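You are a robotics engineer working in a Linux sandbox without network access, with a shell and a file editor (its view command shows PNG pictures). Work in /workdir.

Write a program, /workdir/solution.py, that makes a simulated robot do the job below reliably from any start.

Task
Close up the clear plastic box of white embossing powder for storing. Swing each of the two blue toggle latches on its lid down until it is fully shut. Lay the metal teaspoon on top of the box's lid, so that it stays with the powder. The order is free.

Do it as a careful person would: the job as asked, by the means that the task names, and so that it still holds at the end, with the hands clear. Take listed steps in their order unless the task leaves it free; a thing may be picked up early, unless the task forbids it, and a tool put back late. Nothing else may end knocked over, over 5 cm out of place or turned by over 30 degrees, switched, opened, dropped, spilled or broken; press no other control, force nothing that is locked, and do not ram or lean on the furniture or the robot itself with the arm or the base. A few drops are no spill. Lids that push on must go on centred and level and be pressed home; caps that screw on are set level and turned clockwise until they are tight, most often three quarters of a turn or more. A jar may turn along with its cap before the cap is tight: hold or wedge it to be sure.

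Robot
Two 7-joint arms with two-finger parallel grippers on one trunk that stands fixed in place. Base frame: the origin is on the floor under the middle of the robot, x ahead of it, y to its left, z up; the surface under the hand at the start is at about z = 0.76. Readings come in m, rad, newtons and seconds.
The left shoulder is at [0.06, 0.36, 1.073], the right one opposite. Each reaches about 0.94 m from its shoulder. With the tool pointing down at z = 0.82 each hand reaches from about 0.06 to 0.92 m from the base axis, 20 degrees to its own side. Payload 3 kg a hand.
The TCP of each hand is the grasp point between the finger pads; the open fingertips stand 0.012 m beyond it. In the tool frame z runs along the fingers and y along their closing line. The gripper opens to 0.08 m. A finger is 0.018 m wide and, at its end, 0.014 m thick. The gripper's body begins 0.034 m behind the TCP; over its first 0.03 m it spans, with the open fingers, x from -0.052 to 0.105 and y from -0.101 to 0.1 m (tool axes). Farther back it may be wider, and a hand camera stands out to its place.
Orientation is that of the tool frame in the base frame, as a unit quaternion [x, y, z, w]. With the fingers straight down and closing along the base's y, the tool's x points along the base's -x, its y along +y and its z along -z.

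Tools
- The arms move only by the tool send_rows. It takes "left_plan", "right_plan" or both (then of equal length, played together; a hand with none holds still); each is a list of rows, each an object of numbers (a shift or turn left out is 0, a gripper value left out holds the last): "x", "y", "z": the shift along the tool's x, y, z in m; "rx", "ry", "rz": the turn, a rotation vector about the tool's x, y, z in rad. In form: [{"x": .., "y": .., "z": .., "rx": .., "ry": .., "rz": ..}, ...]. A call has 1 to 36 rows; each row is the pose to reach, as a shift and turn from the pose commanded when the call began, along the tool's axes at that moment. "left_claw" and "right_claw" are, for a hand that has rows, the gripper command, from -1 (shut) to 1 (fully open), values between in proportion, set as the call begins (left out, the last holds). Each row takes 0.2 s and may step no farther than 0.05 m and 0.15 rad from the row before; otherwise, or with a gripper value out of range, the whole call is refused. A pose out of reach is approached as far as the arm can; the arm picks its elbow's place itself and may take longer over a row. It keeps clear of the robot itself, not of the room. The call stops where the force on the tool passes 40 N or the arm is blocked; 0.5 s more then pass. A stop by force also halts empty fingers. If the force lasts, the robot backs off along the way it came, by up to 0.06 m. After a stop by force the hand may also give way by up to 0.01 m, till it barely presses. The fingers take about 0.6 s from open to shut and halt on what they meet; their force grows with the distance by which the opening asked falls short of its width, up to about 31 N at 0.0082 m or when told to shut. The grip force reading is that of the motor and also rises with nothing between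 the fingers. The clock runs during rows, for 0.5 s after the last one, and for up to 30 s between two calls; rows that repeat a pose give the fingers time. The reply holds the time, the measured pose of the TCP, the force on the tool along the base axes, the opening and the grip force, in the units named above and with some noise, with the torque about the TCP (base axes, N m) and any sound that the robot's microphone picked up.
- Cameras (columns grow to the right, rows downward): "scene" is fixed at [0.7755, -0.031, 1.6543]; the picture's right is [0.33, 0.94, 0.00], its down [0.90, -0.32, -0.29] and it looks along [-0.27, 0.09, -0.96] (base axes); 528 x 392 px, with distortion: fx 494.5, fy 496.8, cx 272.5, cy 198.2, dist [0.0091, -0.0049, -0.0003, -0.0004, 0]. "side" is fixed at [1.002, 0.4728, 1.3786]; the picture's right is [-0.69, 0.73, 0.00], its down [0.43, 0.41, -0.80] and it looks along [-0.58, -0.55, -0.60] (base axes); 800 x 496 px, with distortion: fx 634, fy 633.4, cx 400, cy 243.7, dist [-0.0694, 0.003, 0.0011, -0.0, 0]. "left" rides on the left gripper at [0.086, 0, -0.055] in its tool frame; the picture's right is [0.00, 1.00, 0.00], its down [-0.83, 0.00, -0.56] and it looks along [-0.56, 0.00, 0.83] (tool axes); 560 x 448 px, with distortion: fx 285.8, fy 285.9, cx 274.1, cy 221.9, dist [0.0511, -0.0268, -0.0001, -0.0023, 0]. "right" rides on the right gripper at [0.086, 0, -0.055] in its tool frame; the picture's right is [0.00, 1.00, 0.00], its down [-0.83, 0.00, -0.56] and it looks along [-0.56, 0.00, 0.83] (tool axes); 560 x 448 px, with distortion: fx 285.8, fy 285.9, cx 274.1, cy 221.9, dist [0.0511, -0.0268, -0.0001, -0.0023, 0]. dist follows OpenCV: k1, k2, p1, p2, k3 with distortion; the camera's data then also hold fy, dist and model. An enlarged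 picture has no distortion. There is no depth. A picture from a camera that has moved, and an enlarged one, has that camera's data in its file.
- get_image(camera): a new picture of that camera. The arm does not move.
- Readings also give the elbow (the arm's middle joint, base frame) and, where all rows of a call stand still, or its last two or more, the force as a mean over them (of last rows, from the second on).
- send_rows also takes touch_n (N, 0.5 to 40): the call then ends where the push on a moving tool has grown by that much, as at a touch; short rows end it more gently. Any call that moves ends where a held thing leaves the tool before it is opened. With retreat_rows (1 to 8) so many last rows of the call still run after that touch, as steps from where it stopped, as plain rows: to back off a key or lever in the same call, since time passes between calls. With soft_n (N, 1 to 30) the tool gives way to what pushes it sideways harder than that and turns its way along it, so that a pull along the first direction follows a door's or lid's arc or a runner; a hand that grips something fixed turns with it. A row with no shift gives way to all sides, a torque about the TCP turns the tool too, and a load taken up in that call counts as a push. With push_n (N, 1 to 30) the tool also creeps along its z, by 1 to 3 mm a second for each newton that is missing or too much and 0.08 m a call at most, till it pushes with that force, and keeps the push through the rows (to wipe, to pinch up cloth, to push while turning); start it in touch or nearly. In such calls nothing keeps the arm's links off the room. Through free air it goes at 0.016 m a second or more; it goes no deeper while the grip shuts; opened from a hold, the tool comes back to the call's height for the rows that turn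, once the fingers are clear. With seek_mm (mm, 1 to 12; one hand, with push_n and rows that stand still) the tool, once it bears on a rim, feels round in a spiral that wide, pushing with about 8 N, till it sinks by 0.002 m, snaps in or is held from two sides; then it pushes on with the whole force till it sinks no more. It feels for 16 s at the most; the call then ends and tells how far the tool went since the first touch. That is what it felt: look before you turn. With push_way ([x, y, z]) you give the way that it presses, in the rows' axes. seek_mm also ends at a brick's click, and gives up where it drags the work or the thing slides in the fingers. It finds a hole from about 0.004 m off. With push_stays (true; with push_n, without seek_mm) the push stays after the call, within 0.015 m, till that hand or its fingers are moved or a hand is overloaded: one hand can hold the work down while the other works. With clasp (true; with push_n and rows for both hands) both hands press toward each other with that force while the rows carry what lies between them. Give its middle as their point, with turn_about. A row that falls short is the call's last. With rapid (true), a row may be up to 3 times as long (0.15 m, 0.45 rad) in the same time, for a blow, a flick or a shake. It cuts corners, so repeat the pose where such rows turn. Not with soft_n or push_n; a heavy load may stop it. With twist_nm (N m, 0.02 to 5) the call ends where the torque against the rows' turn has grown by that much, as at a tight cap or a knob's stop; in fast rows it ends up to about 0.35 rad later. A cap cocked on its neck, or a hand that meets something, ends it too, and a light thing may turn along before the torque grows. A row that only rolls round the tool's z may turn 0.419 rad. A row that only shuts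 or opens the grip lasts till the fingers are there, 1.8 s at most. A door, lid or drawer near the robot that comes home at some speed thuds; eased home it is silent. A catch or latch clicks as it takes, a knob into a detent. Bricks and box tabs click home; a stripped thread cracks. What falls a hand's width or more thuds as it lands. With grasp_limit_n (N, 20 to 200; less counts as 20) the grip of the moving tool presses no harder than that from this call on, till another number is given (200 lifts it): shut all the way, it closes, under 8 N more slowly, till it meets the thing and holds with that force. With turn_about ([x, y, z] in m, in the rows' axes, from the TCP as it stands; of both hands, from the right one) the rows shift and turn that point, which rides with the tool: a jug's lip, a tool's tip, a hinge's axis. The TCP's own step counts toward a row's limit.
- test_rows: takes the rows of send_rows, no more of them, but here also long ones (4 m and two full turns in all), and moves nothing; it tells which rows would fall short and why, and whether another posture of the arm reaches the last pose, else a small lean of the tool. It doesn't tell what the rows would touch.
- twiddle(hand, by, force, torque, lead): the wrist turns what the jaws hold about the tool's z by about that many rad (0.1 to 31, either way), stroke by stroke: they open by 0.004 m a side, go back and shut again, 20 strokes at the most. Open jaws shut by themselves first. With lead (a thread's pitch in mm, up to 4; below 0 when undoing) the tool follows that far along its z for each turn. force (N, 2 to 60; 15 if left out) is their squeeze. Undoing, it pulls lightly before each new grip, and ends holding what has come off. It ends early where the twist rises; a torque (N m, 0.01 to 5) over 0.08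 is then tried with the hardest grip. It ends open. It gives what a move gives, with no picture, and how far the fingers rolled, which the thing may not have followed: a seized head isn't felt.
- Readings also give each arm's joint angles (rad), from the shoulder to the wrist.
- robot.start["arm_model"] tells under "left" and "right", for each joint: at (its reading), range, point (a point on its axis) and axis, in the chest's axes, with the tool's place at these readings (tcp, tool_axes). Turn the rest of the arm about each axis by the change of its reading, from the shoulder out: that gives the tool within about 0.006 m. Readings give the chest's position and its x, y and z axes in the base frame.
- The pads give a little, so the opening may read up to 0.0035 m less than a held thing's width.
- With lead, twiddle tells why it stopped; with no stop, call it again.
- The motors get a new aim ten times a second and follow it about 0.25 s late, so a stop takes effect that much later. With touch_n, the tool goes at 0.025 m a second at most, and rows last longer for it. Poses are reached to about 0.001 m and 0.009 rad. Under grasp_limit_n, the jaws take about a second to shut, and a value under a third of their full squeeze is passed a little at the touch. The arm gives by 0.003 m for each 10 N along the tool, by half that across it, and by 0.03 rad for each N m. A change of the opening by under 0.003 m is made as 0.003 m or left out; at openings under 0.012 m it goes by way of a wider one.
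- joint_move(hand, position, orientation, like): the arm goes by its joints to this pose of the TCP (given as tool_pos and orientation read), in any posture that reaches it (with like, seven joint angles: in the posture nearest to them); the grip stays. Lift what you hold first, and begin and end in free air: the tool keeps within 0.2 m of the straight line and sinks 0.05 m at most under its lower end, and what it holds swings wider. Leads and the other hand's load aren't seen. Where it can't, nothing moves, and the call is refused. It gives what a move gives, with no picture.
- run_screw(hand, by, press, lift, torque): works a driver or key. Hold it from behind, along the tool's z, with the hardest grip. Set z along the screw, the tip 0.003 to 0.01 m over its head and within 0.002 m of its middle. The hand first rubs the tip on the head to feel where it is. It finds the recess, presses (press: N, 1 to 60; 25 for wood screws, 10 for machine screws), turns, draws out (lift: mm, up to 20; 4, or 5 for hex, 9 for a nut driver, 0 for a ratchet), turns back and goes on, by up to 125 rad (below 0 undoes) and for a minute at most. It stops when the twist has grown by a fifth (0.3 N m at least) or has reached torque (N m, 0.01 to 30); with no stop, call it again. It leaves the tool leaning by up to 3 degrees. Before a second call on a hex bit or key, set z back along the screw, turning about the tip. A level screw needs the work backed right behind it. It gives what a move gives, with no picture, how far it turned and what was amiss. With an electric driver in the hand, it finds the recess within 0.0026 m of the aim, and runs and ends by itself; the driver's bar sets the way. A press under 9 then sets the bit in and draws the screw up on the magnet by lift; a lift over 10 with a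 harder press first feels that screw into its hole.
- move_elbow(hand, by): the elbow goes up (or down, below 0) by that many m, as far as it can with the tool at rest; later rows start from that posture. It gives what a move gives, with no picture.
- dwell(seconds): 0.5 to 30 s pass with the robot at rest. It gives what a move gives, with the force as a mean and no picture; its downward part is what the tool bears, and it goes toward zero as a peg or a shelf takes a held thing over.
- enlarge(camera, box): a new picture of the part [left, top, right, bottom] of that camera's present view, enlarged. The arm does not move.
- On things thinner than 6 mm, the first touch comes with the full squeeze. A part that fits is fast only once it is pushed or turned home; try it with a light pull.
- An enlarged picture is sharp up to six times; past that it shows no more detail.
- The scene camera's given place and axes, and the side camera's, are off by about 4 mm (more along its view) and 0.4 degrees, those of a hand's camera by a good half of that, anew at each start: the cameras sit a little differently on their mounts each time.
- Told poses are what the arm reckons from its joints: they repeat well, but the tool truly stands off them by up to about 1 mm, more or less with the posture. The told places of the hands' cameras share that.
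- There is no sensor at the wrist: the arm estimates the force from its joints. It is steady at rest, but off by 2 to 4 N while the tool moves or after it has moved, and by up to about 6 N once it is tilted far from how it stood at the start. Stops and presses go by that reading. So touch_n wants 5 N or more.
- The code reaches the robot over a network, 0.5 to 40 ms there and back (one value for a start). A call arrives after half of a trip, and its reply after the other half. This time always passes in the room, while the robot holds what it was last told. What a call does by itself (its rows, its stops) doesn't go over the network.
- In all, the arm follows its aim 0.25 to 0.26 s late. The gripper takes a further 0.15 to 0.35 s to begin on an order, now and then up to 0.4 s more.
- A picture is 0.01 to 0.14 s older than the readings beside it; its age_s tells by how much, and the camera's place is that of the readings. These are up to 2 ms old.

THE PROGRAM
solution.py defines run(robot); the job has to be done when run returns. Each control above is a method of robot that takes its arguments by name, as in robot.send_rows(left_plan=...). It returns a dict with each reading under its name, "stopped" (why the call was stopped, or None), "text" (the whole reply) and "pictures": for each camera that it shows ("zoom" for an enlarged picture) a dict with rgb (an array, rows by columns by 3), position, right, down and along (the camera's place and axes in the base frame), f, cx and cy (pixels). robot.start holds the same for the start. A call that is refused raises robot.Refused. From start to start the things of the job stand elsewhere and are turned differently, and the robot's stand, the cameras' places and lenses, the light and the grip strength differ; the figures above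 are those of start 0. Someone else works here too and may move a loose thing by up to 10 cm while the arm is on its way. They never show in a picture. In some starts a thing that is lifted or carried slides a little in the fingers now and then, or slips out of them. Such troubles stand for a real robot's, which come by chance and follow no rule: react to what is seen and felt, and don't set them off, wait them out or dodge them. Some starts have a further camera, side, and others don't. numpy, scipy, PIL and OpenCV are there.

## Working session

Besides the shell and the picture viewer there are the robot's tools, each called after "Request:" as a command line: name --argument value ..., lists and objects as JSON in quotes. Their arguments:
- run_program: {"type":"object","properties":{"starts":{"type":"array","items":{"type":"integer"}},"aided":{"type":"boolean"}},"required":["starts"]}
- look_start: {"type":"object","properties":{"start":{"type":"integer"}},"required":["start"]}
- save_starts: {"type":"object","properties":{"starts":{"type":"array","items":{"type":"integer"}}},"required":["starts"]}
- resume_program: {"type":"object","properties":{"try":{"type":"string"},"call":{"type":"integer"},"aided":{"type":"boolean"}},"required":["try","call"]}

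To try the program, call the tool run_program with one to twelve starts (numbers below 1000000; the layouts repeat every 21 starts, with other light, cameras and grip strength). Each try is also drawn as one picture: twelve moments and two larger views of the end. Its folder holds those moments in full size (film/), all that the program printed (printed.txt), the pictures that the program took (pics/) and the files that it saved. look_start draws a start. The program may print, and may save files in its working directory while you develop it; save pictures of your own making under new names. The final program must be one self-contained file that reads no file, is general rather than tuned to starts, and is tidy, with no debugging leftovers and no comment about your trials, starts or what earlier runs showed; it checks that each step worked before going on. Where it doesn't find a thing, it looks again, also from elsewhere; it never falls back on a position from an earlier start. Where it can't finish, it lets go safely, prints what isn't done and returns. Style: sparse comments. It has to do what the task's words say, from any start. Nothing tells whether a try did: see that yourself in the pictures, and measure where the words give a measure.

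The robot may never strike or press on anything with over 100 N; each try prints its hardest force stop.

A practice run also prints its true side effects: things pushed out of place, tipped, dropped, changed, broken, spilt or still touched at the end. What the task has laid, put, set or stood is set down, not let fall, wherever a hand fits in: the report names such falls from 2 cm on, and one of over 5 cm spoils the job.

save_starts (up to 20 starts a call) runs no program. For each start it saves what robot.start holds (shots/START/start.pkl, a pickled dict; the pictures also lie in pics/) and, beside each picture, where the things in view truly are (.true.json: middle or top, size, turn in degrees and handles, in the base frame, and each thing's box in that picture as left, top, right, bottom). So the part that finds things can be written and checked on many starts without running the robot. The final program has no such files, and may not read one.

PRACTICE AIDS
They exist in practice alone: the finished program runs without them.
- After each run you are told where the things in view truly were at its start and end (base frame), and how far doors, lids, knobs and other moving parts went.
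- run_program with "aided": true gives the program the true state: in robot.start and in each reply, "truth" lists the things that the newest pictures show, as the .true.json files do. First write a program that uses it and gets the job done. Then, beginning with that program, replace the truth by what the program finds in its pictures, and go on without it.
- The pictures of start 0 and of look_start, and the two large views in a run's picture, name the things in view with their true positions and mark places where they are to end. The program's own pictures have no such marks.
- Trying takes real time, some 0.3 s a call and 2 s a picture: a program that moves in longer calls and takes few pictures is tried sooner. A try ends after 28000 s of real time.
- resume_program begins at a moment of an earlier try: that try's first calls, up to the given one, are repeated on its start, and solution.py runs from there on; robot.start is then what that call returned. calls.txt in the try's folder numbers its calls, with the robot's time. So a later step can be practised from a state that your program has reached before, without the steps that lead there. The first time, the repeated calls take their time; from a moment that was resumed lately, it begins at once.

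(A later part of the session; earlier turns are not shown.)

```bash
cd /workdir/runs; cut -c1-230 010_start100/log.txt; ls 010_start100/pics | grep png | tr '\n' ' '
```

```text
  mount_error [ 0.0002 -0.0009  0.0062] 0.1s
  mount_error [-0.0032 -0.0027  0.0013] 0.1s
  find_boxes (0.6847 0.0303 0.8047 -63.2 s0.95) 0.3s
  find_boxes (0.6817 0.0223 0.8219 -63.1 s0.92) 0.4s
  find_boxes  0.4s
  find_boxes (0.6711 0.0193 0.8123 -63.3 s0.87) 0.4s
reaches ['left', 'right'] True
move t=5.7 {'claw': 1} l [0.64   0.1195 0.9358] err [0.1 0.4 0.1] w0.0800 F[ 0.4 -0.6 -1. ] r [ 0.7296 -0.0583  0.9361] err [-0.   0.2  0.4] w0.0800 F[-0.2  1.4 -0.2]  
look left
look right
  find_boxes (0.6809 0.0137 0.8198 -63.5 s0.94) 0.1s
  find_boxes (0.6811 0.0187 0.8191 -63.3 s0.93) 0.1s
move t=7.1 {} l [0.6311 0.1139 0.8701] err [-0.6 -0.6 -0.3] w0.0800 F[-0.1  0.9  0.1] r [ 0.7303 -0.0824  0.8706] err [-0.  -0.3  0.2] w0.0800 F[1.8 0.3 0.6]  
look left
look right
  find_boxes (0.6810 0.0145 0.8208 -63.6 s0.89) 0.1s
  find_boxes (0.6809 0.0186 0.8199 -63.3 s0.84) 0.1s
move t=8.7 {'claw': -0.3} l [0.632  0.1144 0.8483] err [ 0.3 -0.1 -0.1] w0.0280 F[-0.4 -0.5  0.9] r [ 0.7307 -0.0815  0.848 ] err [ 0.4  0.6 -0.4] w0.0278 F[0.4 1.1 0.7]  
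move t=11.2 {'step': 0.004, 'touch': 8} l [0.6323 0.1149 0.812 ] err [0.6 0.4 0.6] w0.0280 F[0.1 0.2 0.9] r [ 0.7299 -0.0817  0.8108] err [-0.4  0.4 -0.6] w0.0278 F[0.3 1.7 0.7]  click
move t=13.6 {'step': 0.001, 'touch': 6} l [0.6341 0.1096 0.8114] err [-1.4  2.7 -0. ] w0.0280 F[-0.8  2.1 -0.1] r [ 0.728  -0.0776  0.812 ] err [ 1.5 -3.1  0.6] w0.0278 F[ 1.2 -0.7 -0.1] stopped in row 9 (right hand): the force on
move t=14.6 {'step': 0.005} l [0.6295 0.1182 0.8115] err [-0.4  0.1  0.1] w0.0280 F[ 0.4 -0.6 -0.1] r [ 0.7317 -0.0857  0.8115] err [-0.4  0.   0.1] w0.0278 F[0.6 0.9 0.2]  
move t=15.7 {} l [0.6291 0.1185 0.8895] err [-0.4  0.3 -0.5] w0.0280 F[0.6 1.2 0.1] r [ 0.7322 -0.0863  0.8892] err [ 0.5 -0.6 -0.8] w0.0278 F[ 0.   0.3 -0.1]  
move t=17.1 {'claw': 1} l [0.6357 0.1047 0.9508] err [-0.7 -0.4  0.4] w0.0800 F[-1.2  0.6 -0.2] r [ 0.7257 -0.0718  0.9504] err [ 0.1  1.  -0. ] w0.0800 F[1.9 0.5 0.4]  
look left
look right
  find_boxes (0.6816 0.0134 0.8194 -63.4 s0.92) 0.1s
  find_boxes (0.6820 0.0180 0.8188 -63.3 s0.95) 0.1s
  latch_is_shut True 0.0s
  latch_is_shut True 0.0s
move t=21.4 {'claw': 1} l [0.5002 0.4802 0.9998] err [ 0.2  0.2 -0.2] w0.0800 F[ 0.1 -0.8  1.4] r [ 0.4999 -0.4803  0.9977] err [-0.1 -0.3 -2.3] w0.0800 F[-0.5  1.8  0.7]  
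look scene
  find_spoons (0.3364 0.2532 0.7600 59.0 s0.96) 1.7s
reaches ['right'] True
move t=27.7 {'claw': 1} r [0.3362 0.253  0.8915] err [-0.2 -0.2 -0.5] w0.0800 F[ 1.3 -0.4  1. ]  
look right
  find_spoons (0.3367 0.2405 0.7600 58.9 s0.91) 0.6s
move t=29.8 {'claw': 0} r [0.335  0.2368 0.8172] err [ 0.4 -0.3  0.2] w0.0400 F[ 0.8  0.  -0.1]  
look right
  fit_spoon (0.3357 0.2111 0.7600 60.2 s0.05) 0.1s
move t=31.0 {} r [0.3353 0.2362 0.8898] err [ 0.3 -0.6 -0.2] w0.0400 F[0.9 0.6 0.3]  
reaches ['right'] True
move t=37.1 {'claw': 1} r [0.3373 0.2409 0.8917] err [ 0.6  0.4 -0.3] w0.0800 F[ 1.   1.1 -0.4]  
look right
  find_spoons  0.8s
move t=45.7 {'claw': 1} r [ 0.5001 -0.4801  1.0005] err [ 0.1 -0.1  0.5] w0.0800 F[1.2 0.6 0.4]  
look scene
  find_spoons (0.3858 0.3037 0.7600 58.1 s0.95) 1.8s
reaches ['left'] True
move t=51.5 {'claw': 1} l [0.3853 0.3039 0.8915] err [-0.5  0.2 -0.5] w0.0800 F[-0.2  0.6  0.7]  
look left
  find_spoons (0.3857 0.2943 0.7600 57.3 s0.92) 0.7s
move t=53.7 {'claw': 0} l [0.3836 0.2908 0.8174] err [ 0.  -0.1  0.4] w0.0400 F[-0.2 -0.1  0.1]  
look left
  fit_spoon (0.3853 0.2942 0.7600 56.7 s0.90) 0.0s
move t=56.0 {'step': 0.005, 'touch': 8, 'claw': None} l [0.3842 0.2904 0.7816] err [ 0.6 -0.5 -0.4] w0.0400 F[ 0.2  0.7 -0.1]  
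move t=57.9 {'step': 0.002, 'touch': 6} l [0.3839 0.2913 0.7724] err [0.3 0.4 8.4] w0.0400 F[ 0.1  0.9 -0.4] stopped in row 7 (left hand): the force on the tool changed by as much as was asked; the c 
move t=58.9 {} l [0.3839 0.2912 0.7732] err [ 0.  -0.1 -0.4] w0.0400 F[0.6 0.6 0.2]  
look left
  fit_spoon (0.3850 0.2946 0.7600 56.4 s0.86) 0.0s
move t=60.3 {'claw': -1} l [0.3838 0.2912 0.7733] err [-0.1  0.   0.1] w0.0053 F[0.3 0.6 0.4]  
move t=62.0 {} l [0.3838 0.291  0.861 ] err [ 0.  -0.2 -0.1] w0.0053 F[ 0.5 -0.9  0. ]  
move t=65.9 {'step': 0.025} l [0.6814 0.0146 0.8628] err [-0.4 -1.1  1.7] w0.0053 F[0.3 0.7 0.6]  
look left
  find_boxes (0.6816 0.0142 0.8205 -63.5 s0.93) (0.7004 -0.0235 0.8206 -63.4 s0.79) 0.1s
move t=67.7 {'step': 0.005, 'touch': 8, 'claw': None} l [0.6812 0.0144 0.8409] err [-0.4  0.2 -0.2] w0.0051 F[-0.3 -0.3  0. ]  
move t=69.5 {'step': 0.002, 'touch': 6} l [0.6819 0.0135 0.8318] err [ 0.3 -0.7  8.7] w0.0051 F[ 0.3 -0.5  0.5] stopped in row 7 (left hand): the force on the tool changed by as much as was asked; the c 
look left
  find_boxes (0.6823 0.0135 0.8210 -63.4 s0.92) 0.1s
move t=70.9 {'claw': -0.3} l [0.6819 0.0135 0.8318] err [0. 0. 0.] w0.0282 F[ 0.4 -0.4  0.2]  
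move t=72.3 {'step': 0.01} l [0.6813 0.014  0.8617] err [-0.6  0.5 -0.1] w0.0282 F[ 0.4 -0.6 -1.1]  
move t=73.9 {'claw': 1} l [0.6822 0.0145 0.9508] err [ 0.6  0.3 -0.3] w0.0800 F[0.7 0.4 0.4]  
look left
  find_boxes (0.6813 0.0144 0.8190 -63.5 s0.93) (0.6633 0.0505 0.8191 -63.6 s0.72) 0.1s
  find_spoons (0.6799 0.0154 0.8190 117.9 s0.71) 0.8s
move t=78.8 {'claw': 1} l [0.5005 0.4796 0.9992] err [ 0.5 -0.4 -0.8] w0.0800 F[ 0.2 -0.4  1.3]  
000_left.png 000_right.png 000_scene.png 000_side.png 004_left.png 005_right.png 007_left.png 008_right.png 017_left.png 018_right.png 020_scene.png 024_right.png 026_right.png 032_right.png 036_scene.png 040_left.png 042_left.png 047_left.png 052_left.png 055_left.png 060_left.png 
```

View /workdir/runs/010_start100/film.png

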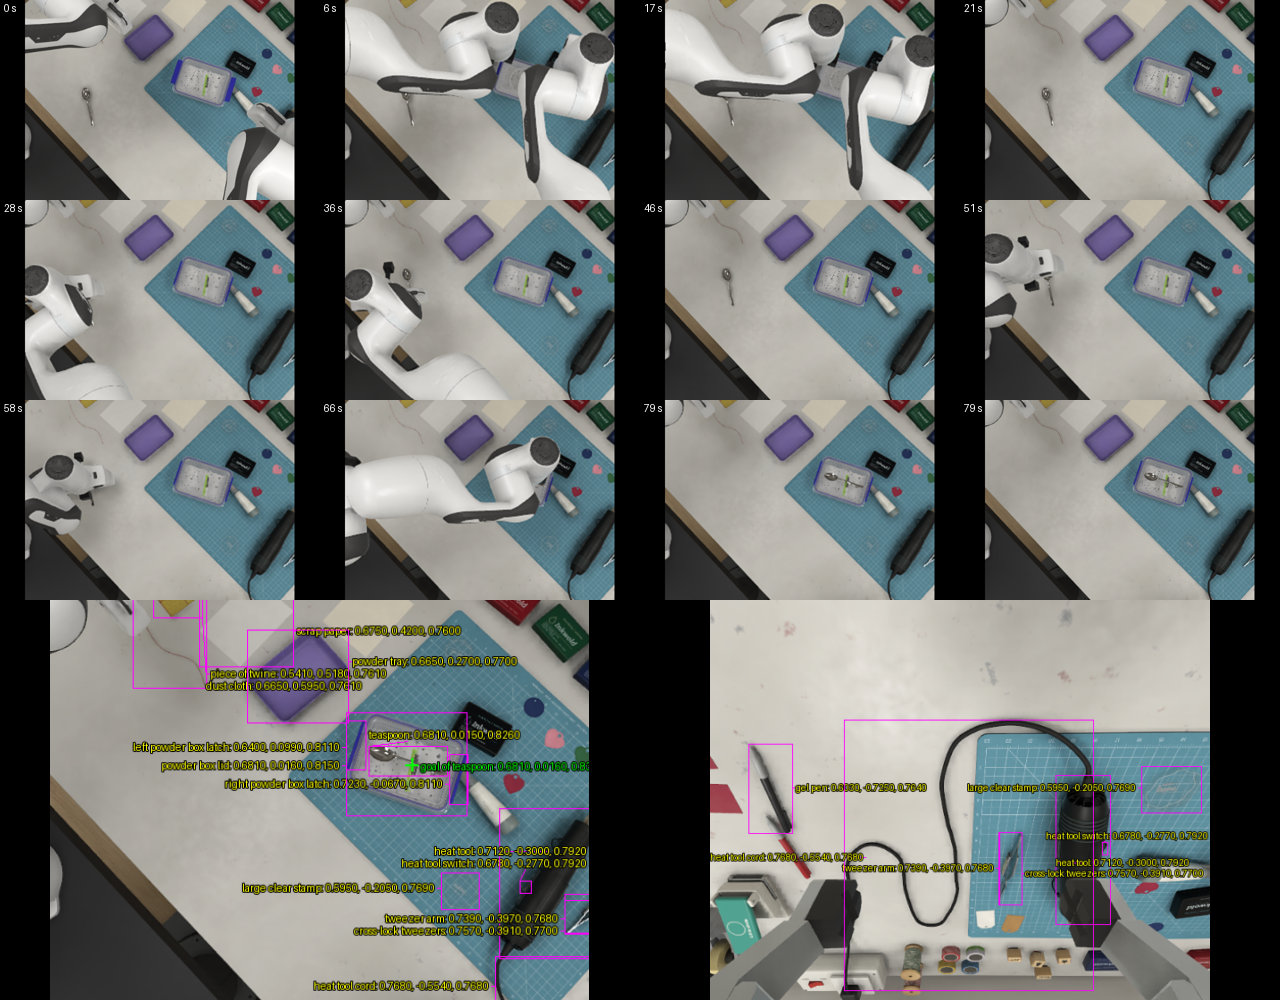

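Request:
run_program --starts '[102,103,104,105,106,107,108,109,110,111]' --aided false

```text
start 102: the program ran to its end; ended at 52 s after 38 calls; force stops 0; side effects: none; picture: runs/011_start102/film.png
truly, at the start (base frame, m): right powder box latch middle [0.774, -0.119, 0.821], turned to 100.0 degrees (shut 0.0, open 100.0); left powder box latch middle [0.687, 0.053, 0.821], turned to 100.0 degrees (shut 0.0, open 100.0); teaspoon middle [0.436, -0.228, 0.767], turned 47.0 degrees; powder box lid middle [0.731, -0.033, 0.815], turned -63.0 degrees; large clear stamp middle [0.645, -0.255, 0.769], turned -82.0 degrees; heat tool switch middle [0.728, -0.327, 0.792], turned to -0.0 degrees (shut 0.0, open -22.0); powder tray middle [0.715, 0.22, 0.77], turned -4.0 degrees; heat tool middle [0.762, -0.35, 0.792], turned 10.0 degrees; piece of twine middle [0.591, 0.468, 0.761]; scrap paper middle [0.725, 0.37, 0.76], its own corners [[0.648, 0.418, 0.76], [0.654, 0.314, 0.76], [0.802, 0.321, 0.76], [0.796, 0.426, 0.76]], 100% lying open; anti-static powder brush middle [0.792, -0.181, 0.778], turned 13.0 degrees; craft mat middle [0.8, -0.2, 0.761], turned -90.0 degrees; wire stand middle [0.827, -0.339, 0.773], turned to -0.0 degrees (shut 0.0, open 62.0); brush cap middle [0.798, -0.127, 0.774], turned 13.0 degrees; embossing powder box middle [0.731, -0.033, 0.789], turned -63.0 degrees; cross-lock tweezers middle [0.807, -0.441, 0.77], turned -6.0 degrees
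truly, at the end (base frame, m): right powder box latch middle [0.772, -0.115, 0.811], turned to -0.0 degrees (shut 0.0, open 100.0); left powder box latch middle [0.689, 0.051, 0.811], turned to -0.0 degrees (shut 0.0, open 100.0); teaspoon middle [0.727, -0.026, 0.826], turned 116.0 degrees; powder box lid middle [0.73, -0.032, 0.815], turned -64.0 degrees; piece of twine middle [0.591, 0.468, 0.761]; dust cloth middle [0.715, 0.545, 0.761], its own corners [[0.642, 0.63, 0.761], [0.629, 0.473, 0.764], [0.785, 0.459, 0.764], [0.799, 0.617, 0.762]], 100% lying open; heat tool switch middle [0.728, -0.327, 0.792], turned to -0.0 degrees (shut 0.0, open -22.0); scrap paper middle [0.725, 0.37, 0.76], its own corners [[0.648, 0.418, 0.76], [0.654, 0.314, 0.76], [0.802, 0.321, 0.76], [0.796, 0.426, 0.76]], 100% lying open; heat tool middle [0.762, -0.35, 0.792], turned 10.0 degrees; large clear stamp middle [0.645, -0.255, 0.769], turned -82.0 degrees; tweezer arm middle [0.789, -0.447, 0.768], turned to -0.0 degrees (shut 0.0, open 4.0); cross-lock tweezers middle [0.807, -0.441, 0.77], turned -6.0 degrees; powder tray middle [0.715, 0.22, 0.77], turned -4.0 degrees; gel pen middle [0.653, -0.775, 0.764], turned -92.0 degrees; heat tool cord middle [0.818, -0.604, 0.768]; wire stand middle [0.827, -0.339, 0.773], turned to -0.0 degrees (shut 0.0, open 62.0)
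truly, parts that move: right powder box latch turns from 0 (shut) to 100 (open) degrees: 100 at the start, 0 to 100 on the way, -0 at the end; left powder box latch turns from 0 (shut) to 100 (open) degrees: 100 at the start, -0 to 100 on the way, -0 at the end; heat tool switch turns from 0 (shut) to -22 (open) degrees: -0 at the start, -0 to -0 on the way, -0 at the end; wire stand turns from 0 (shut) to 62 (open) degrees: -0 at the start, -0 to -0 on the way, -0 at the end; tweezer arm turns from 0 (shut) to 4 (open) degrees: -0 at the start, -0 to -0 on the way, -0 at the end
Done: both latches are shut and the spoon lies on the lid.

start 103: the program ran to its end; ended at 91 s after 52 calls; force stops 2, the hardest at 40 N; side effects: none; picture: runs/011_start103/film.png
truly, at the start (base frame, m): right powder box latch middle [0.724, -0.019, 0.821], turned to 100.0 degrees (shut 0.0, open 100.0); left powder box latch middle [0.637, 0.153, 0.821], turned to 100.0 degrees (shut 0.0, open 100.0); teaspoon middle [0.252, 0.12, 0.767], turned 87.0 degrees; powder box lid middle [0.681, 0.067, 0.815], turned -63.0 degrees; large clear stamp middle [0.595, -0.155, 0.769], turned -82.0 degrees; heat tool switch middle [0.678, -0.227, 0.792], turned to -0.0 degrees (shut 0.0, open -22.0); heat tool middle [0.712, -0.25, 0.792], turned 10.0 degrees; anti-static powder brush middle [0.742, -0.081, 0.778], turned 13.0 degrees; craft mat middle [0.75, -0.1, 0.761], turned -90.0 degrees; brush cap middle [0.748, -0.027, 0.774], turned 13.0 degrees; wire stand middle [0.777, -0.239, 0.773], turned to -0.0 degrees (shut 0.0, open 62.0); powder tray middle [0.665, 0.32, 0.77], turned -4.0 degrees; heart tag middle [0.803, -0.094, 0.763], turned -69.0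 degrees; embossing powder box middle [0.681, 0.067, 0.789], turned -63.0 degrees; cross-lock tweezers middle [0.757, -0.341, 0.77], turned -6.0 degrees; tweezer arm middle [0.739, -0.347, 0.768], turned to -0.0 degrees (shut 0.0, open 4.0)
truly, at the end (base frame, m): right powder box latch middle [0.722, -0.015, 0.811], turned to -0.0 degrees (shut 0.0, open 100.0); left powder box latch middle [0.639, 0.15, 0.811], turned to -0.0 degrees (shut 0.0, open 100.0); teaspoon middle [0.252, 0.12, 0.767], turned 87.0 degrees; powder box lid middle [0.68, 0.067, 0.815], turned -63.0 degrees; piece of twine middle [0.541, 0.568, 0.761]; scrap paper middle [0.675, 0.47, 0.76], its own corners [[0.598, 0.518, 0.76], [0.604, 0.414, 0.76], [0.752, 0.421, 0.76], [0.746, 0.526, 0.76]], 100% lying open; gel pen middle [0.603, -0.675, 0.764], turned -92.0 degrees; powder tray middle [0.665, 0.32, 0.77], turned -4.0 degrees; dust cloth middle [0.665, 0.645, 0.761], its own corners [[0.592, 0.73, 0.761], [0.579, 0.573, 0.764], [0.735, 0.559, 0.764], [0.749, 0.717, 0.762]], 100% lying open; heat tool cord middle [0.768, -0.504, 0.768]; tweezer arm middle [0.739, -0.347, 0.768], turned to -0.0 degrees (shut 0.0, open 4.0); cross-lock tweezers middle [0.757, -0.341, 0.77], turned -6.0 degrees; heat tool middle [0.712, -0.25, 0.792], turned 10.0 degrees; heat tool switch middle [0.678, -0.227, 0.792], turned to -0.0 degrees (shut 0.0, open -22.0); gel pen middle [0.707, -0.689, 0.764], turned -83.0 degrees; card strip middle [0.55, -0.8, 0.76], turned -87.0 degrees
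truly, parts that move: right powder box latch turns from 0 (shut) to 100 (open) degrees: 100 at the start, 0 to 100 on the way, -0 at the end; left powder box latch turns from 0 (shut) to 100 (open) degrees: 100 at the start, -0 to 100 on the way, -0 at the end; heat tool switch turns from 0 (shut) to -22 (open) degrees: -0 at the start, -0 to -0 on the way, -0 at the end; wire stand turns from 0 (shut) to 62 (open) degrees: -0 at the start, -0 to -0 on the way, -0 at the end; tweezer arm turns from 0 (shut) to 4 (open) degrees: -0 at the start, -0 to -0 on the way, -0 at the end
Trying again: stopped in row 7 (right hand): the force on the tool passed its limit at 40 N (the readings are from after the stop); the commanded pose is now the measured one.
Trying again: stopped in row 7 (left hand): the force on the tool passed its limit at 40 N (the readings are from after the stop); the commanded pose is now the measured one.
Not done: laying the spoon on the lid (stopped in row 7 (left hand): the force on the tool passed its limit at 40 N (the readings are from after the stop); the commanded pose is now the measured one).

start 104: the program ran to its end; ended at 53 s after 38 calls; force stops 0; side effects: none; picture: runs/011_start104/film.png
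truly, at the start (base frame, m): right powder box latch middle [0.774, -0.069, 0.821], turned to 100.0 degrees (shut 0.0, open 100.0); left powder box latch middle [0.687, 0.104, 0.821], turned to 100.0 degrees (shut 0.0, open 100.0); teaspoon middle [0.434, -0.086, 0.767], turned 43.0 degrees; powder box lid middle [0.731, 0.017, 0.815], turned -63.0 degrees; large clear stamp middle [0.645, -0.205, 0.769], turned -82.0 degrees; heat tool switch middle [0.728, -0.277, 0.792], turned to -0.0 degrees (shut 0.0, open -22.0); heat tool middle [0.762, -0.3, 0.792], turned 10.0 degrees; powder tray middle [0.715, 0.27, 0.77], turned -4.0 degrees; cross-lock tweezers middle [0.807, -0.39, 0.77], turned -6.0 degrees; tweezer arm middle [0.789, -0.397, 0.768], turned to -0.0 degrees (shut 0.0, open 4.0); anti-static powder brush middle [0.792, -0.131, 0.778], turned 13.0 degrees; wire stand middle [0.827, -0.289, 0.773], turned to -0.0 degrees (shut 0.0, open 62.0); scrap paper middle [0.725, 0.42, 0.76], its own corners [[0.648, 0.469, 0.76], [0.654, 0.364, 0.76], [0.802, 0.371, 0.76], [0.796, 0.476, 0.76]], 100% lying open; piece of twine middle [0.59, 0.518, 0.761]; craft mat middle [0.8, -0.15, 0.761], turned -90.0 degrees; brush cap middle [0.798, -0.077, 0.774], turned 13.0 degrees
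truly, at the end (base frame, m): right powder box latch middle [0.773, -0.066, 0.811], turned to -0.0 degrees (shut 0.0, open 100.0); left powder box latch middle [0.69, 0.1, 0.811], turned to -0.0 degrees (shut 0.0, open 100.0); teaspoon middle [0.726, 0.023, 0.826], turned 117.0 degrees; powder box lid middle [0.731, 0.017, 0.815], turned -63.0 degrees; piece of twine middle [0.59, 0.518, 0.761]; scrap paper middle [0.725, 0.42, 0.76], its own corners [[0.648, 0.469, 0.76], [0.654, 0.364, 0.76], [0.802, 0.371, 0.76], [0.796, 0.476, 0.76]], 100% lying open; dust cloth middle [0.715, 0.595, 0.761], its own corners [[0.642, 0.68, 0.761], [0.629, 0.523, 0.764], [0.785, 0.51, 0.764], [0.799, 0.667, 0.762]], 100% lying open; heat tool switch middle [0.728, -0.277, 0.792], turned to -0.0 degrees (shut 0.0, open -22.0); heat tool middle [0.762, -0.3, 0.792], turned 10.0 degrees; gel pen middle [0.654, -0.724, 0.764], turned -92.0 degrees; tweezer arm middle [0.789, -0.397, 0.768], turned to -0.0 degrees (shut 0.0, open 4.0); powder tray middle [0.715, 0.27, 0.77], turned -4.0 degrees; cross-lock tweezers middle [0.807, -0.39, 0.77], turned -6.0 degrees; large clear stamp middle [0.645, -0.205, 0.769], turned -82.0 degrees; heat tool cord middle [0.818, -0.554, 0.768]; gift box lid middle [0.86, 0.61, 0.794], turned -82.0 degrees
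truly, parts that move: right powder box latch turns from 0 (shut) to 100 (open) degrees: 100 at the start, -0 to 100 on the way, -0 at the end; left powder box latch turns from 0 (shut) to 100 (open) degrees: 100 at the start, -0 to 100 on the way, -0 at the end; heat tool switch turns from 0 (shut) to -22 (open) degrees: -0 at the start, -0 to -0 on the way, -0 at the end; tweezer arm turns from 0 (shut) to 4 (open) degrees: -0 at the start, -0 to -0 on the way, -0 at the end; wire stand turns from 0 (shut) to 62 (open) degrees: -0 at the start, -0 to -0 on the way, -0 at the end
Done: both latches are shut and the spoon lies on the lid.

start 105: the program ran to its end; ended at 90 s after 61 calls; force stops 1, the hardest at 40 N; side effects: none; picture: runs/011_start105/film.png
truly, at the start (base frame, m): right powder box latch middle [0.724, -0.019, 0.821], turned to 100.0 degrees (shut 0.0, open 100.0); left powder box latch middle [0.637, 0.154, 0.821], turned to 100.0 degrees (shut 0.0, open 100.0); teaspoon middle [0.351, -0.077, 0.767], turned 159.0 degrees; powder box lid middle [0.681, 0.067, 0.815], turned -63.0 degrees; powder tray middle [0.665, 0.32, 0.77], turned -4.0 degrees; heat tool switch middle [0.678, -0.227, 0.792], turned to -0.0 degrees (shut 0.0, open -22.0); heat tool middle [0.712, -0.25, 0.792], turned 10.0 degrees; large clear stamp middle [0.595, -0.155, 0.769], turned -82.0 degrees; scrap paper middle [0.675, 0.47, 0.76], its own corners [[0.598, 0.519, 0.76], [0.604, 0.414, 0.76], [0.752, 0.421, 0.76], [0.746, 0.526, 0.76]], 100% lying open; anti-static powder brush middle [0.742, -0.081, 0.778], turned 13.0 degrees; piece of twine middle [0.54, 0.568, 0.761]; wire stand middle [0.777, -0.239, 0.773], turned to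 -0.0 degrees (shut 0.0, open 62.0); craft mat middle [0.75, -0.1, 0.761], turned -90.0 degrees; cross-lock tweezers middle [0.757, -0.34, 0.77], turned -6.0 degrees; tweezer arm middle [0.739, -0.347, 0.768], turned to -0.0 degrees (shut 0.0, open 4.0); brush cap middle [0.748, -0.027, 0.774], turned 13.0 degrees
truly, at the end (base frame, m): right powder box latch middle [0.723, -0.016, 0.811], turned to -0.0 degrees (shut 0.0, open 100.0); left powder box latch middle [0.64, 0.149, 0.811], turned to -0.0 degrees (shut 0.0, open 100.0); teaspoon middle [0.677, 0.073, 0.826], turned 119.0 degrees; powder box lid middle [0.681, 0.067, 0.815], turned -63.0 degrees; piece of twine middle [0.54, 0.568, 0.761]; scrap paper middle [0.675, 0.47, 0.76], its own corners [[0.598, 0.519, 0.76], [0.604, 0.414, 0.76], [0.752, 0.421, 0.76], [0.746, 0.526, 0.76]], 100% lying open; gel pen middle [0.604, -0.674, 0.764], turned -92.0 degrees; powder tray middle [0.665, 0.32, 0.77], turned -4.0 degrees; heat tool cord middle [0.768, -0.504, 0.768]; tweezer arm middle [0.739, -0.347, 0.768], turned to -0.0 degrees (shut 0.0, open 4.0); cross-lock tweezers middle [0.757, -0.34, 0.77], turned -6.0 degrees; heat tool middle [0.712, -0.25, 0.792], turned 10.0 degrees; heat tool switch middle [0.678, -0.227, 0.792], turned to -0.0 degrees (shut 0.0, open -22.0); gel pen middle [0.708, -0.689, 0.764], turned -83.0 degrees; card strip middle [0.55, -0.8, 0.76], turned -87.0 degrees; large clear stamp middle [0.595, -0.155, 0.769], turned -82.0 degrees
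truly, parts that move: right powder box latch turns from 0 (shut) to 100 (open) degrees: 100 at the start, -0 to 100 on the way, -0 at the end; left powder box latch turns from 0 (shut) to 100 (open) degrees: 100 at the start, -0 to 100 on the way, -0 at the end; heat tool switch turns from 0 (shut) to -22 (open) degrees: -0 at the start, -0 to -0 on the way, -0 at the end; wire stand turns from 0 (shut) to 62 (open) degrees: -0 at the start, -0 to -0 on the way, -0 at the end; tweezer arm turns from 0 (shut) to 4 (open) degrees: -0 at the start, -0 to -0 on the way, -0 at the end
Trying again: the spoon is not where it was.
Trying again: the spoon is not where it was.
Trying again: stopped in row 8 (left hand): the force on the tool passed its limit at 40 N (the readings are from after the stop); the commanded pose is now the measured one.
Done: both latches are shut and the spoon lies on the lid.

start 106: the program ran to its end; ended at 71 s after 49 calls; force stops 1, the hardest at 40 N; side effects: none; picture: runs/011_start106/film.png
truly, at the start (base frame, m): right powder box latch middle [0.724, -0.069, 0.821], turned to 100.0 degrees (shut 0.0, open 100.0); left powder box latch middle [0.637, 0.103, 0.821], turned to 100.0 degrees (shut 0.0, open 100.0); teaspoon middle [0.318, 0.025, 0.767], turned 66.0 degrees; powder box lid middle [0.681, 0.017, 0.815], turned -63.0 degrees; powder tray middle [0.665, 0.27, 0.77], turned -4.0 degrees; heat tool switch middle [0.678, -0.277, 0.792], turned to -0.0 degrees (shut 0.0, open -22.0); large clear stamp middle [0.595, -0.205, 0.769], turned -82.0 degrees; embossing powder box middle [0.681, 0.017, 0.789], turned -63.0 degrees; scrap paper middle [0.675, 0.42, 0.76], its own corners [[0.598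, 0.468, 0.76], [0.604, 0.364, 0.76], [0.752, 0.371, 0.76], [0.746, 0.476, 0.76]], 100% lying open; heat tool middle [0.712, -0.3, 0.792], turned 10.0 degrees; card front middle [0.85, 0.27, 0.76], turned -86.0 degrees; anti-static powder brush middle [0.742, -0.131, 0.778], turned 13.0 degrees; wire stand middle [0.777, -0.289, 0.773], turned to -0.0 degrees (shut 0.0, open 62.0); craft mat middle [0.75, -0.15, 0.761], turned -90.0 degrees; cross-lock tweezers middle [0.757, -0.391, 0.77], turned -6.0 degrees; tweezer arm middle [0.739, -0.397, 0.768], turned to -0.0 degrees (shut 0.0, open 4.0)
truly, at the end (base frame, m): right powder box latch middle [0.722, -0.066, 0.811], turned to -0.0 degrees (shut 0.0, open 100.0); left powder box latch middle [0.639, 0.1, 0.811], turned to -0.0 degrees (shut 0.0, open 100.0); teaspoon middle [0.683, 0.017, 0.826], turned 116.0 degrees; powder box lid middle [0.681, 0.017, 0.815], turned -64.0 degrees; piece of twine middle [0.541, 0.518, 0.761]; scrap paper middle [0.675, 0.42, 0.76], its own corners [[0.598, 0.468, 0.76], [0.604, 0.364, 0.76], [0.752, 0.371, 0.76], [0.746, 0.476, 0.76]], 100% lying open; dust cloth middle [0.665, 0.595, 0.761], its own corners [[0.592, 0.68, 0.761], [0.579, 0.523, 0.764], [0.735, 0.509, 0.764], [0.749, 0.667, 0.762]], 100% lying open; heat tool switch middle [0.678, -0.277, 0.792], turned to -0.0 degrees (shut 0.0, open -22.0); heat tool middle [0.712, -0.3, 0.792], turned 10.0 degrees; tweezer arm middle [0.739, -0.397, 0.768], turned to -0.0 degrees (shut 0.0, open 4.0); cross-lock tweezers middle [0.757, -0.391, 0.77], turned -6.0 degrees; powder tray middle [0.665, 0.27, 0.77], turned -4.0 degrees; gel pen middle [0.603, -0.725, 0.764], turned -92.0 degrees; heat tool cord middle [0.768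, -0.554, 0.768]; large clear stamp middle [0.595, -0.205, 0.769], turned -82.0 degrees; wire stand middle [0.777, -0.289, 0.773], turned to -0.0 degrees (shut 0.0, open 62.0)
truly, parts that move: right powder box latch turns from 0 (shut) to 100 (open) degrees: 100 at the start, -0 to 100 on the way, -0 at the end; left powder box latch turns from 0 (shut) to 100 (open) degrees: 100 at the start, -0 to 100 on the way, -0 at the end; heat tool switch turns from 0 (shut) to -22 (open) degrees: -0 at the start, -0 to -0 on the way, -0 at the end; wire stand turns from 0 (shut) to 62 (open) degrees: -0 at the start, -0 to -0 on the way, -0 at the end; tweezer arm turns from 0 (shut) to 4 (open) degrees: -0 at the start, -0 to -0 on the way, -0 at the end
Trying again: stopped in row 7 (right hand): the force on the tool passed its limit at 40 N (the readings are from after the stop); the commanded pose is now the measured one.
Done: both latches are shut and the spoon lies on the lid.

start 107: the program ran to its end; ended at 51 s after 38 calls; force stops 0; side effects: none; picture: runs/011_start107/film.png
truly, at the start (base frame, m): right powder box latch middle [0.724, -0.119, 0.821], turned to 100.0 degrees (shut 0.0, open 100.0); left powder box latch middle [0.637, 0.053, 0.821], turned to 100.0 degrees (shut 0.0, open 100.0); teaspoon middle [0.454, 0.046, 0.767], turned 78.0 degrees; powder box lid middle [0.681, -0.033, 0.815], turned -63.0 degrees; heat tool switch middle [0.678, -0.327, 0.792], turned to -0.0 degrees (shut 0.0, open -22.0); heat tool middle [0.712, -0.35, 0.792], turned 10.0 degrees; large clear stamp middle [0.595, -0.255, 0.769], turned -82.0 degrees; powder tray middle [0.665, 0.22, 0.77], turned -4.0 degrees; scrap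 paper middle [0.675, 0.37, 0.76], its own corners [[0.598, 0.418, 0.76], [0.604, 0.314, 0.76], [0.752, 0.321, 0.76], [0.746, 0.426, 0.76]], 100% lying open; wire stand middle [0.777, -0.339, 0.773], turned to -0.0 degrees (shut 0.0, open 62.0); anti-static powder brush middle [0.742, -0.181, 0.778], turned 13.0 degrees; cross-lock tweezers middle [0.757, -0.441, 0.77], turned -6.0 degrees; tweezer arm middle [0.739, -0.447, 0.768], turned to -0.0 degrees (shut 0.0, open 4.0); piece of twine middle [0.541, 0.468, 0.761]; craft mat middle [0.75, -0.2, 0.761], turned -90.0 degrees; brush cap middle [0.748, -0.127, 0.774], turned 13.0 degrees
truly, at the end (base frame, m): right powder box latch middle [0.722, -0.117, 0.811], turned to -0.0 degrees (shut 0.0, open 100.0); left powder box latch middle [0.64, 0.049, 0.811], turned to -0.0 degrees (shut 0.0, open 100.0); teaspoon middle [0.68, -0.036, 0.826], turned 117.0 degrees; powder box lid middle [0.681, -0.034, 0.815], turned -64.0 degrees; piece of twine middle [0.541, 0.468, 0.761]; dust cloth middle [0.665, 0.545, 0.761], its own corners [[0.592, 0.63, 0.761], [0.579, 0.473, 0.764], [0.735, 0.459, 0.764], [0.749, 0.617, 0.762]], 100% lying open; heat tool switch middle [0.678, -0.327, 0.792], turned to -0.0 degrees (shut 0.0, open -22.0); heat tool middle [0.712, -0.35, 0.792], turned 10.0 degrees; scrap paper middle [0.675, 0.37, 0.76], its own corners [[0.598, 0.418, 0.76], [0.604, 0.314, 0.76], [0.752, 0.321, 0.76], [0.746, 0.426, 0.76]], 100% lying open; tweezer arm middle [0.739, -0.447, 0.768], turned to -0.0 degrees (shut 0.0, open 4.0); large clear stamp middle [0.595, -0.255, 0.769], turned -82.0 degrees; cross-lock tweezers middle [0.757, -0.441, 0.77], turned -6.0 degrees; heat tool cord middle [0.768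, -0.604, 0.768]; wire stand middle [0.777, -0.339, 0.773], turned to -0.0 degrees (shut 0.0, open 62.0); powder tray middle [0.665, 0.22, 0.77], turned -4.0 degrees; gel pen middle [0.603, -0.775, 0.764], turned -92.0 degrees
truly, parts that move: right powder box latch turns from 0 (shut) to 100 (open) degrees: 100 at the start, 0 to 100 on the way, -0 at the end; left powder box latch turns from 0 (shut) to 100 (open) degrees: 100 at the start, -0 to 100 on the way, -0 at the end; heat tool switch turns from 0 (shut) to -22 (open) degrees: -0 at the start, -0 to -0 on the way, -0 at the end; wire stand turns from 0 (shut) to 62 (open) degrees: -0 at the start, -0 to -0 on the way, -0 at the end; tweezer arm turns from 0 (shut) to 4 (open) degrees: -0 at the start, -0 to -0 on the way, -0 at the end
Done: both latches are shut and the spoon lies on the lid.

start 108: the program ran to its end; ended at 55 s after 38 calls; force stops 0; side effects: none; picture: runs/011_start108/film.png
truly, at the start (base frame, m): right powder box latch middle [0.724, -0.069, 0.821], turned to 100.0 degrees (shut 0.0, open 100.0); left powder box latch middle [0.637, 0.103, 0.821], turned to 100.0 degrees (shut 0.0, open 100.0); teaspoon middle [0.297, 0.21, 0.767], turned 137.0 degrees; powder box lid middle [0.681, 0.017, 0.815], turned -63.0 degrees; powder tray middle [0.665, 0.27, 0.77], turned -4.0 degrees; large clear stamp middle [0.595, -0.205, 0.769], turned -82.0 degrees; heat tool switch middle [0.678, -0.277, 0.792], turned to -0.0 degrees (shut 0.0, open -22.0); embossing powder box middle [0.681, 0.017, 0.789], turned -63.0 degrees; scrap paper middle [0.675, 0.42, 0.76], its own corners [[0.598, 0.468, 0.76], [0.604, 0.364, 0.76], [0.752, 0.371, 0.76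], [0.746, 0.476, 0.76]], 100% lying open; heat tool middle [0.712, -0.3, 0.792], turned 10.0 degrees; anti-static powder brush middle [0.742, -0.131, 0.778], turned 13.0 degrees; craft mat middle [0.75, -0.15, 0.761], turned -90.0 degrees; brush cap middle [0.748, -0.077, 0.774], turned 13.0 degrees; piece of twine middle [0.541, 0.518, 0.761]; wire stand middle [0.777, -0.289, 0.773], turned to -0.0 degrees (shut 0.0, open 62.0); card front middle [0.85, 0.27, 0.76], turned -86.0 degrees
truly, at the end (base frame, m): right powder box latch middle [0.722, -0.066, 0.811], turned to -0.0 degrees (shut 0.0, open 100.0); left powder box latch middle [0.639, 0.1, 0.811], turned to -0.0 degrees (shut 0.0, open 100.0); teaspoon middle [0.676, 0.025, 0.826], turned 116.0 degrees; powder box lid middle [0.681, 0.017, 0.815], turned -64.0 degrees; piece of twine middle [0.541, 0.518, 0.761]; scrap paper middle [0.675, 0.42, 0.76], its own corners [[0.598, 0.468, 0.76], [0.604, 0.364, 0.76], [0.752, 0.371, 0.76], [0.746, 0.476, 0.76]], 100% lying open; dust cloth middle [0.665, 0.595, 0.761], its own corners [[0.592, 0.68, 0.761], [0.579, 0.523, 0.764], [0.735, 0.509, 0.764], [0.749, 0.667, 0.762]], 100% lying open; heat tool switch middle [0.678, -0.277, 0.792], turned to -0.0 degrees (shut 0.0, open -22.0); heat tool middle [0.712, -0.3, 0.792], turned 10.0 degrees; tweezer arm middle [0.739, -0.397, 0.768], turned to -0.0 degrees (shut 0.0, open 4.0); cross-lock tweezers middle [0.757, -0.391, 0.77], turned -6.0 degrees; powder tray middle [0.665, 0.27, 0.77], turned -4.0 degrees; gel pen middle [0.603, -0.725, 0.764], turned -92.0 degrees; heat tool cord middle [0.768, -0.554, 0.768]; large clear stamp middle [0.595, -0.205, 0.769], turned -82.0 degrees; wire stand middle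 [0.777, -0.289, 0.773], turned to -0.0 degrees (shut 0.0, open 62.0)
truly, parts that move: right powder box latch turns from 0 (shut) to 100 (open) degrees: 100 at the start, 0 to 100 on the way, -0 at the end; left powder box latch turns from 0 (shut) to 100 (open) degrees: 100 at the start, 0 to 100 on the way, -0 at the end; heat tool switch turns from 0 (shut) to -22 (open) degrees: -0 at the start, -0 to -0 on the way, -0 at the end; wire stand turns from 0 (shut) to 62 (open) degrees: -0 at the start, -0 to -0 on the way, -0 at the end; tweezer arm turns from 0 (shut) to 4 (open) degrees: -0 at the start, -0 to -0 on the way, -0 at the end
Done: both latches are shut and the spoon lies on the lid.

start 109: the program ran to its end; ended at 54 s after 38 calls; force stops 0; side effects: none; picture: runs/011_start109/film.png
truly, at the start (base frame, m): right powder box latch middle [0.724, -0.119, 0.821], turned to 100.0 degrees (shut 0.0, open 100.0); left powder box latch middle [0.637, 0.053, 0.821], turned to 100.0 degrees (shut 0.0, open 100.0); teaspoon middle [0.323, -0.066, 0.767], turned 77.0 degrees; powder box lid middle [0.681, -0.033, 0.815], turned -63.0 degrees; powder tray middle [0.665, 0.22, 0.77], turned -4.0 degrees; large clear stamp middle [0.595, -0.255, 0.769], turned -82.0 degrees; scrap paper middle [0.675, 0.37, 0.76], its own corners [[0.598, 0.418, 0.76], [0.604, 0.314, 0.76], [0.752, 0.321, 0.76], [0.746, 0.426, 0.76]], 100% lying open; embossing powder box middle [0.681, -0.033, 0.789], turned -63.0 degrees; heat tool switch middle [0.678, -0.327, 0.792], turned to -0.0 degrees (shut 0.0, open -22.0); heat tool middle [0.712, -0.35, 0.792], turned 10.0 degrees; card front middle [0.85, 0.22, 0.76], turned -86.0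 degrees; anti-static powder brush middle [0.742, -0.181, 0.778], turned 13.0 degrees; piece of twine middle [0.541, 0.468, 0.761]; brush cap middle [0.748, -0.127, 0.774], turned 13.0 degrees; craft mat middle [0.75, -0.2, 0.761], turned -90.0 degrees; wire stand middle [0.777, -0.339, 0.773], turned to -0.0 degrees (shut 0.0, open 62.0)
truly, at the end (base frame, m): right powder box latch middle [0.721, -0.116, 0.811], turned to -0.0 degrees (shut 0.0, open 100.0); left powder box latch middle [0.639, 0.05, 0.811], turned to -0.0 degrees (shut 0.0, open 100.0); teaspoon middle [0.68, -0.033, 0.826], turned 116.0 degrees; powder box lid middle [0.68, -0.033, 0.815], turned -63.0 degrees; piece of twine middle [0.541, 0.468, 0.761]; dust cloth middle [0.665, 0.545, 0.761], its own corners [[0.592, 0.63, 0.761], [0.579, 0.473, 0.764], [0.735, 0.459, 0.764], [0.749, 0.617, 0.762]], 100% lying open; heat tool switch middle [0.678, -0.327, 0.792], turned to -0.0 degrees (shut 0.0, open -22.0); heat tool middle [0.712, -0.35, 0.792], turned 10.0 degrees; scrap paper middle [0.675, 0.37, 0.76], its own corners [[0.598, 0.418, 0.76], [0.604, 0.314, 0.76], [0.752, 0.321, 0.76], [0.746, 0.426, 0.76]], 100% lying open; tweezer arm middle [0.739, -0.447, 0.768], turned to -0.0 degrees (shut 0.0, open 4.0); large clear stamp middle [0.595, -0.255, 0.769], turned -82.0 degrees; cross-lock tweezers middle [0.757, -0.441, 0.77], turned -6.0 degrees; heat tool cord middle [0.768, -0.604, 0.768]; gift box lid middle [0.81, 0.56, 0.794], turned -82.0 degrees; wire stand middle [0.777, -0.339, 0.773], turned to -0.0 degrees (shut 0.0, open 62.0); powder tray middle [0.665, 0.22, 0.77], turned -4.0 degrees
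truly, parts that move: right powder box latch turns from 0 (shut) to 100 (open) degrees: 100 at the start, -0 to 100 on the way, -0 at the end; left powder box latch turns from 0 (shut) to 100 (open) degrees: 100 at the start, -0 to 100 on the way, -0 at the end; heat tool switch turns from 0 (shut) to -22 (open) degrees: -0 at the start, -0 to -0 on the way, -0 at the end; wire stand turns from 0 (shut) to 62 (open) degrees: -0 at the start, -0 to -0 on the way, -0 at the end; tweezer arm turns from 0 (shut) to 4 (open) degrees: -0 at the start, -0 to -0 on the way, -0 at the end
Done: both latches are shut and the spoon lies on the lid.

start 110: the program ran to its end; ended at 53 s after 38 calls; force stops 0; side effects: none; picture: runs/011_start110/film.png
truly, at the start (base frame, m): right powder box latch middle [0.724, -0.069, 0.821], turned to 100.0 degrees (shut 0.0, open 100.0); left powder box latch middle [0.637, 0.103, 0.821], turned to 100.0 degrees (shut 0.0, open 100.0); teaspoon middle [0.34, -0.038, 0.767], turned -123.0 degrees; powder box lid middle [0.681, 0.017, 0.815], turned -63.0 degrees; heat tool switch middle [0.678, -0.277, 0.792], turned to -0.0 degrees (shut 0.0, open -22.0); heat tool middle [0.712, -0.3, 0.792], turned 10.0 degrees; large clear stamp middle [0.595, -0.205, 0.769], turned -82.0 degrees; powder tray middle [0.665, 0.27, 0.77], turned -4.0 degrees; anti-static powder brush middle [0.742, -0.131, 0.778], turned 13.0 degrees; wire stand middle [0.777, -0.289, 0.773], turned to -0.0 degrees (shut 0.0, open 62.0); cross-lock tweezers middle [0.757, -0.391, 0.77], turned -6.0 degrees; craft mat middle [0.75, -0.15, 0.761], turned -90.0 degrees; tweezer arm middle [0.739, -0.397, 0.768], turned to -0.0 degrees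 (shut 0.0, open 4.0); scrap paper middle [0.675, 0.42, 0.76], its own corners [[0.598, 0.468, 0.76], [0.604, 0.364, 0.76], [0.752, 0.371, 0.76], [0.746, 0.476, 0.76]], 100% lying open; brush cap middle [0.748, -0.077, 0.774], turned 13.0 degrees; heart tag middle [0.803, -0.144, 0.763], turned -69.0 degrees
truly, at the end (base frame, m): right powder box latch middle [0.723, -0.066, 0.811], turned to -0.0 degrees (shut 0.0, open 100.0); left powder box latch middle [0.639, 0.099, 0.811], turned to -0.0 degrees (shut 0.0, open 100.0); teaspoon middle [0.684, 0.012, 0.826], turned -63.0 degrees; powder box lid middle [0.681, 0.017, 0.815], turned -63.0 degrees; piece of twine middle [0.541, 0.518, 0.761]; scrap paper middle [0.675, 0.42, 0.76], its own corners [[0.598, 0.468, 0.76], [0.604, 0.364, 0.76], [0.752, 0.371, 0.76], [0.746, 0.476, 0.76]], 100% lying open; dust cloth middle [0.665, 0.595, 0.761], its own corners [[0.592, 0.68, 0.761], [0.579, 0.523, 0.764], [0.735, 0.509, 0.764], [0.749, 0.667, 0.762]], 100% lying open; heat tool switch middle [0.678, -0.277, 0.792], turned to -0.0 degrees (shut 0.0, open -22.0); heat tool middle [0.712, -0.3, 0.792], turned 10.0 degrees; tweezer arm middle [0.739, -0.397, 0.768], turned to -0.0 degrees (shut 0.0, open 4.0); cross-lock tweezers middle [0.757, -0.391, 0.77], turned -6.0 degrees; powder tray middle [0.665, 0.27, 0.77], turned -4.0 degrees; gel pen middle [0.603, -0.725, 0.764], turned -92.0 degrees; heat tool cord middle [0.768, -0.554, 0.768]; large clear stamp middle [0.595, -0.205, 0.769], turned -82.0 degrees; wire stand middle [0.777, -0.289, 0.773], turned to -0.0 degrees (shut 0.0, open 62.0)
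truly, parts that move: right powder box latch turns from 0 (shut) to 100 (open) degrees: 100 at the start, 0 to 100 on the way, -0 at the end; left powder box latch turns from 0 (shut) to 100 (open) degrees: 100 at the start, -0 to 100 on the way, -0 at the end; heat tool switch turns from 0 (shut) to -22 (open) degrees: -0 at the start, -0 to -0 on the way, -0 at the end; wire stand turns from 0 (shut) to 62 (open) degrees: -0 at the start, -0 to -0 on the way, -0 at the end; tweezer arm turns from 0 (shut) to 4 (open) degrees: -0 at the start, -0 to -0 on the way, -0 at the end
Done: both latches are shut and the spoon lies on the lid.

start 111: the program ran to its end; ended at 118 s after 85 calls; force stops 0; side effects: none; picture: runs/011_start111/film.png
truly, at the start (base frame, m): right powder box latch middle [0.724, -0.069, 0.821], turned to 100.0 degrees (shut 0.0, open 100.0); left powder box latch middle [0.637, 0.103, 0.821], turned to 100.0 degrees (shut 0.0, open 100.0); teaspoon middle [0.261, -0.23, 0.767], turned 104.0 degrees; powder box lid middle [0.681, 0.017, 0.815], turned -63.0 degrees; heat tool switch middle [0.678, -0.277, 0.792], turned to -0.0 degrees (shut 0.0, open -22.0); heat tool middle [0.712, -0.3, 0.792], turned 10.0 degrees; powder tray middle [0.665, 0.27, 0.77], turned -4.0 degrees; large clear stamp middle [0.595, -0.205, 0.769], turned -82.0 degrees; cross-lock tweezers middle [0.757, -0.391, 0.77], turned -6.0 degrees; embossing powder box middle [0.681, 0.017, 0.789], turned -63.0 degrees; tweezer arm middle [0.739, -0.397, 0.768], turned to -0.0 degrees (shut 0.0, open 4.0); wire stand middle [0.777, -0.289, 0.773], turned to -0.0 degrees (shut 0.0, open 62.0); anti-static powder brush middle [0.742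, -0.131, 0.778], turned 13.0 degrees; craft mat middle [0.75, -0.15, 0.761], turned -90.0 degrees; scrap paper middle [0.675, 0.42, 0.76], its own corners [[0.598, 0.468, 0.76], [0.604, 0.364, 0.76], [0.752, 0.371, 0.76], [0.746, 0.476, 0.76]], 100% lying open; card front middle [0.85, 0.27, 0.76], turned -86.0 degrees
truly, at the end (base frame, m): right powder box latch middle [0.722, -0.067, 0.811], turned to -0.0 degrees (shut 0.0, open 100.0); left powder box latch middle [0.64, 0.099, 0.811], turned to -0.0 degrees (shut 0.0, open 100.0); teaspoon middle [0.673, 0.019, 0.826], turned 119.0 degrees; powder box lid middle [0.681, 0.016, 0.815], turned -64.0 degrees; piece of twine middle [0.541, 0.518, 0.761]; scrap paper middle [0.675, 0.42, 0.76], its own corners [[0.598, 0.468, 0.76], [0.604, 0.364, 0.76], [0.752, 0.371, 0.76], [0.746, 0.476, 0.76]], 100% lying open; dust cloth middle [0.665, 0.595, 0.761], its own corners [[0.592, 0.68, 0.761], [0.579, 0.523, 0.764], [0.735, 0.509, 0.764], [0.749, 0.667, 0.762]], 100% lying open; heat tool switch middle [0.678, -0.277, 0.792], turned to -0.0 degrees (shut 0.0, open -22.0); heat tool middle [0.712, -0.3, 0.792], turned 10.0 degrees; tweezer arm middle [0.739, -0.397, 0.768], turned to -0.0 degrees (shut 0.0, open 4.0); cross-lock tweezers middle [0.757, -0.391, 0.77], turned -6.0 degrees; powder tray middle [0.665, 0.27, 0.77], turned -4.0 degrees; gel pen middle [0.603, -0.725, 0.764], turned -92.0 degrees; heat tool cord middle [0.768, -0.554, 0.768]; large clear stamp middle [0.595, -0.205, 0.769], turned -82.0 degrees; wire stand middle [0.777, -0.289, 0.773], turned to -0.0 degrees (shut 0.0, open 62.0)
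truly, parts that move: right powder box latch turns from 0 (shut) to 100 (open) degrees: 100 at the start, -0 to 100 on the way, -0 at the end; left powder box latch turns from 0 (shut) to 100 (open) degrees: 100 at the start, -0 to 100 on the way, -0 at the end; heat tool switch turns from 0 (shut) to -22 (open) degrees: -0 at the start, -0 to -0 on the way, -0 at the end; tweezer arm turns from 0 (shut) to 4 (open) degrees: -0 at the start, -0 to -0 on the way, -0 at the end; wire stand turns from 0 (shut) to 62 (open) degrees: -0 at the start, -0 to -0 on the way, -0 at the end
Trying again: the spoon slipped out.
Trying again: the spoon is not where it was.
Trying again: the spoon slipped out.
Trying again: the spoon slipped out.
Trying again: the spoon is not where it was.
Done: both latches are shut and the spoon lies on the lid.
```

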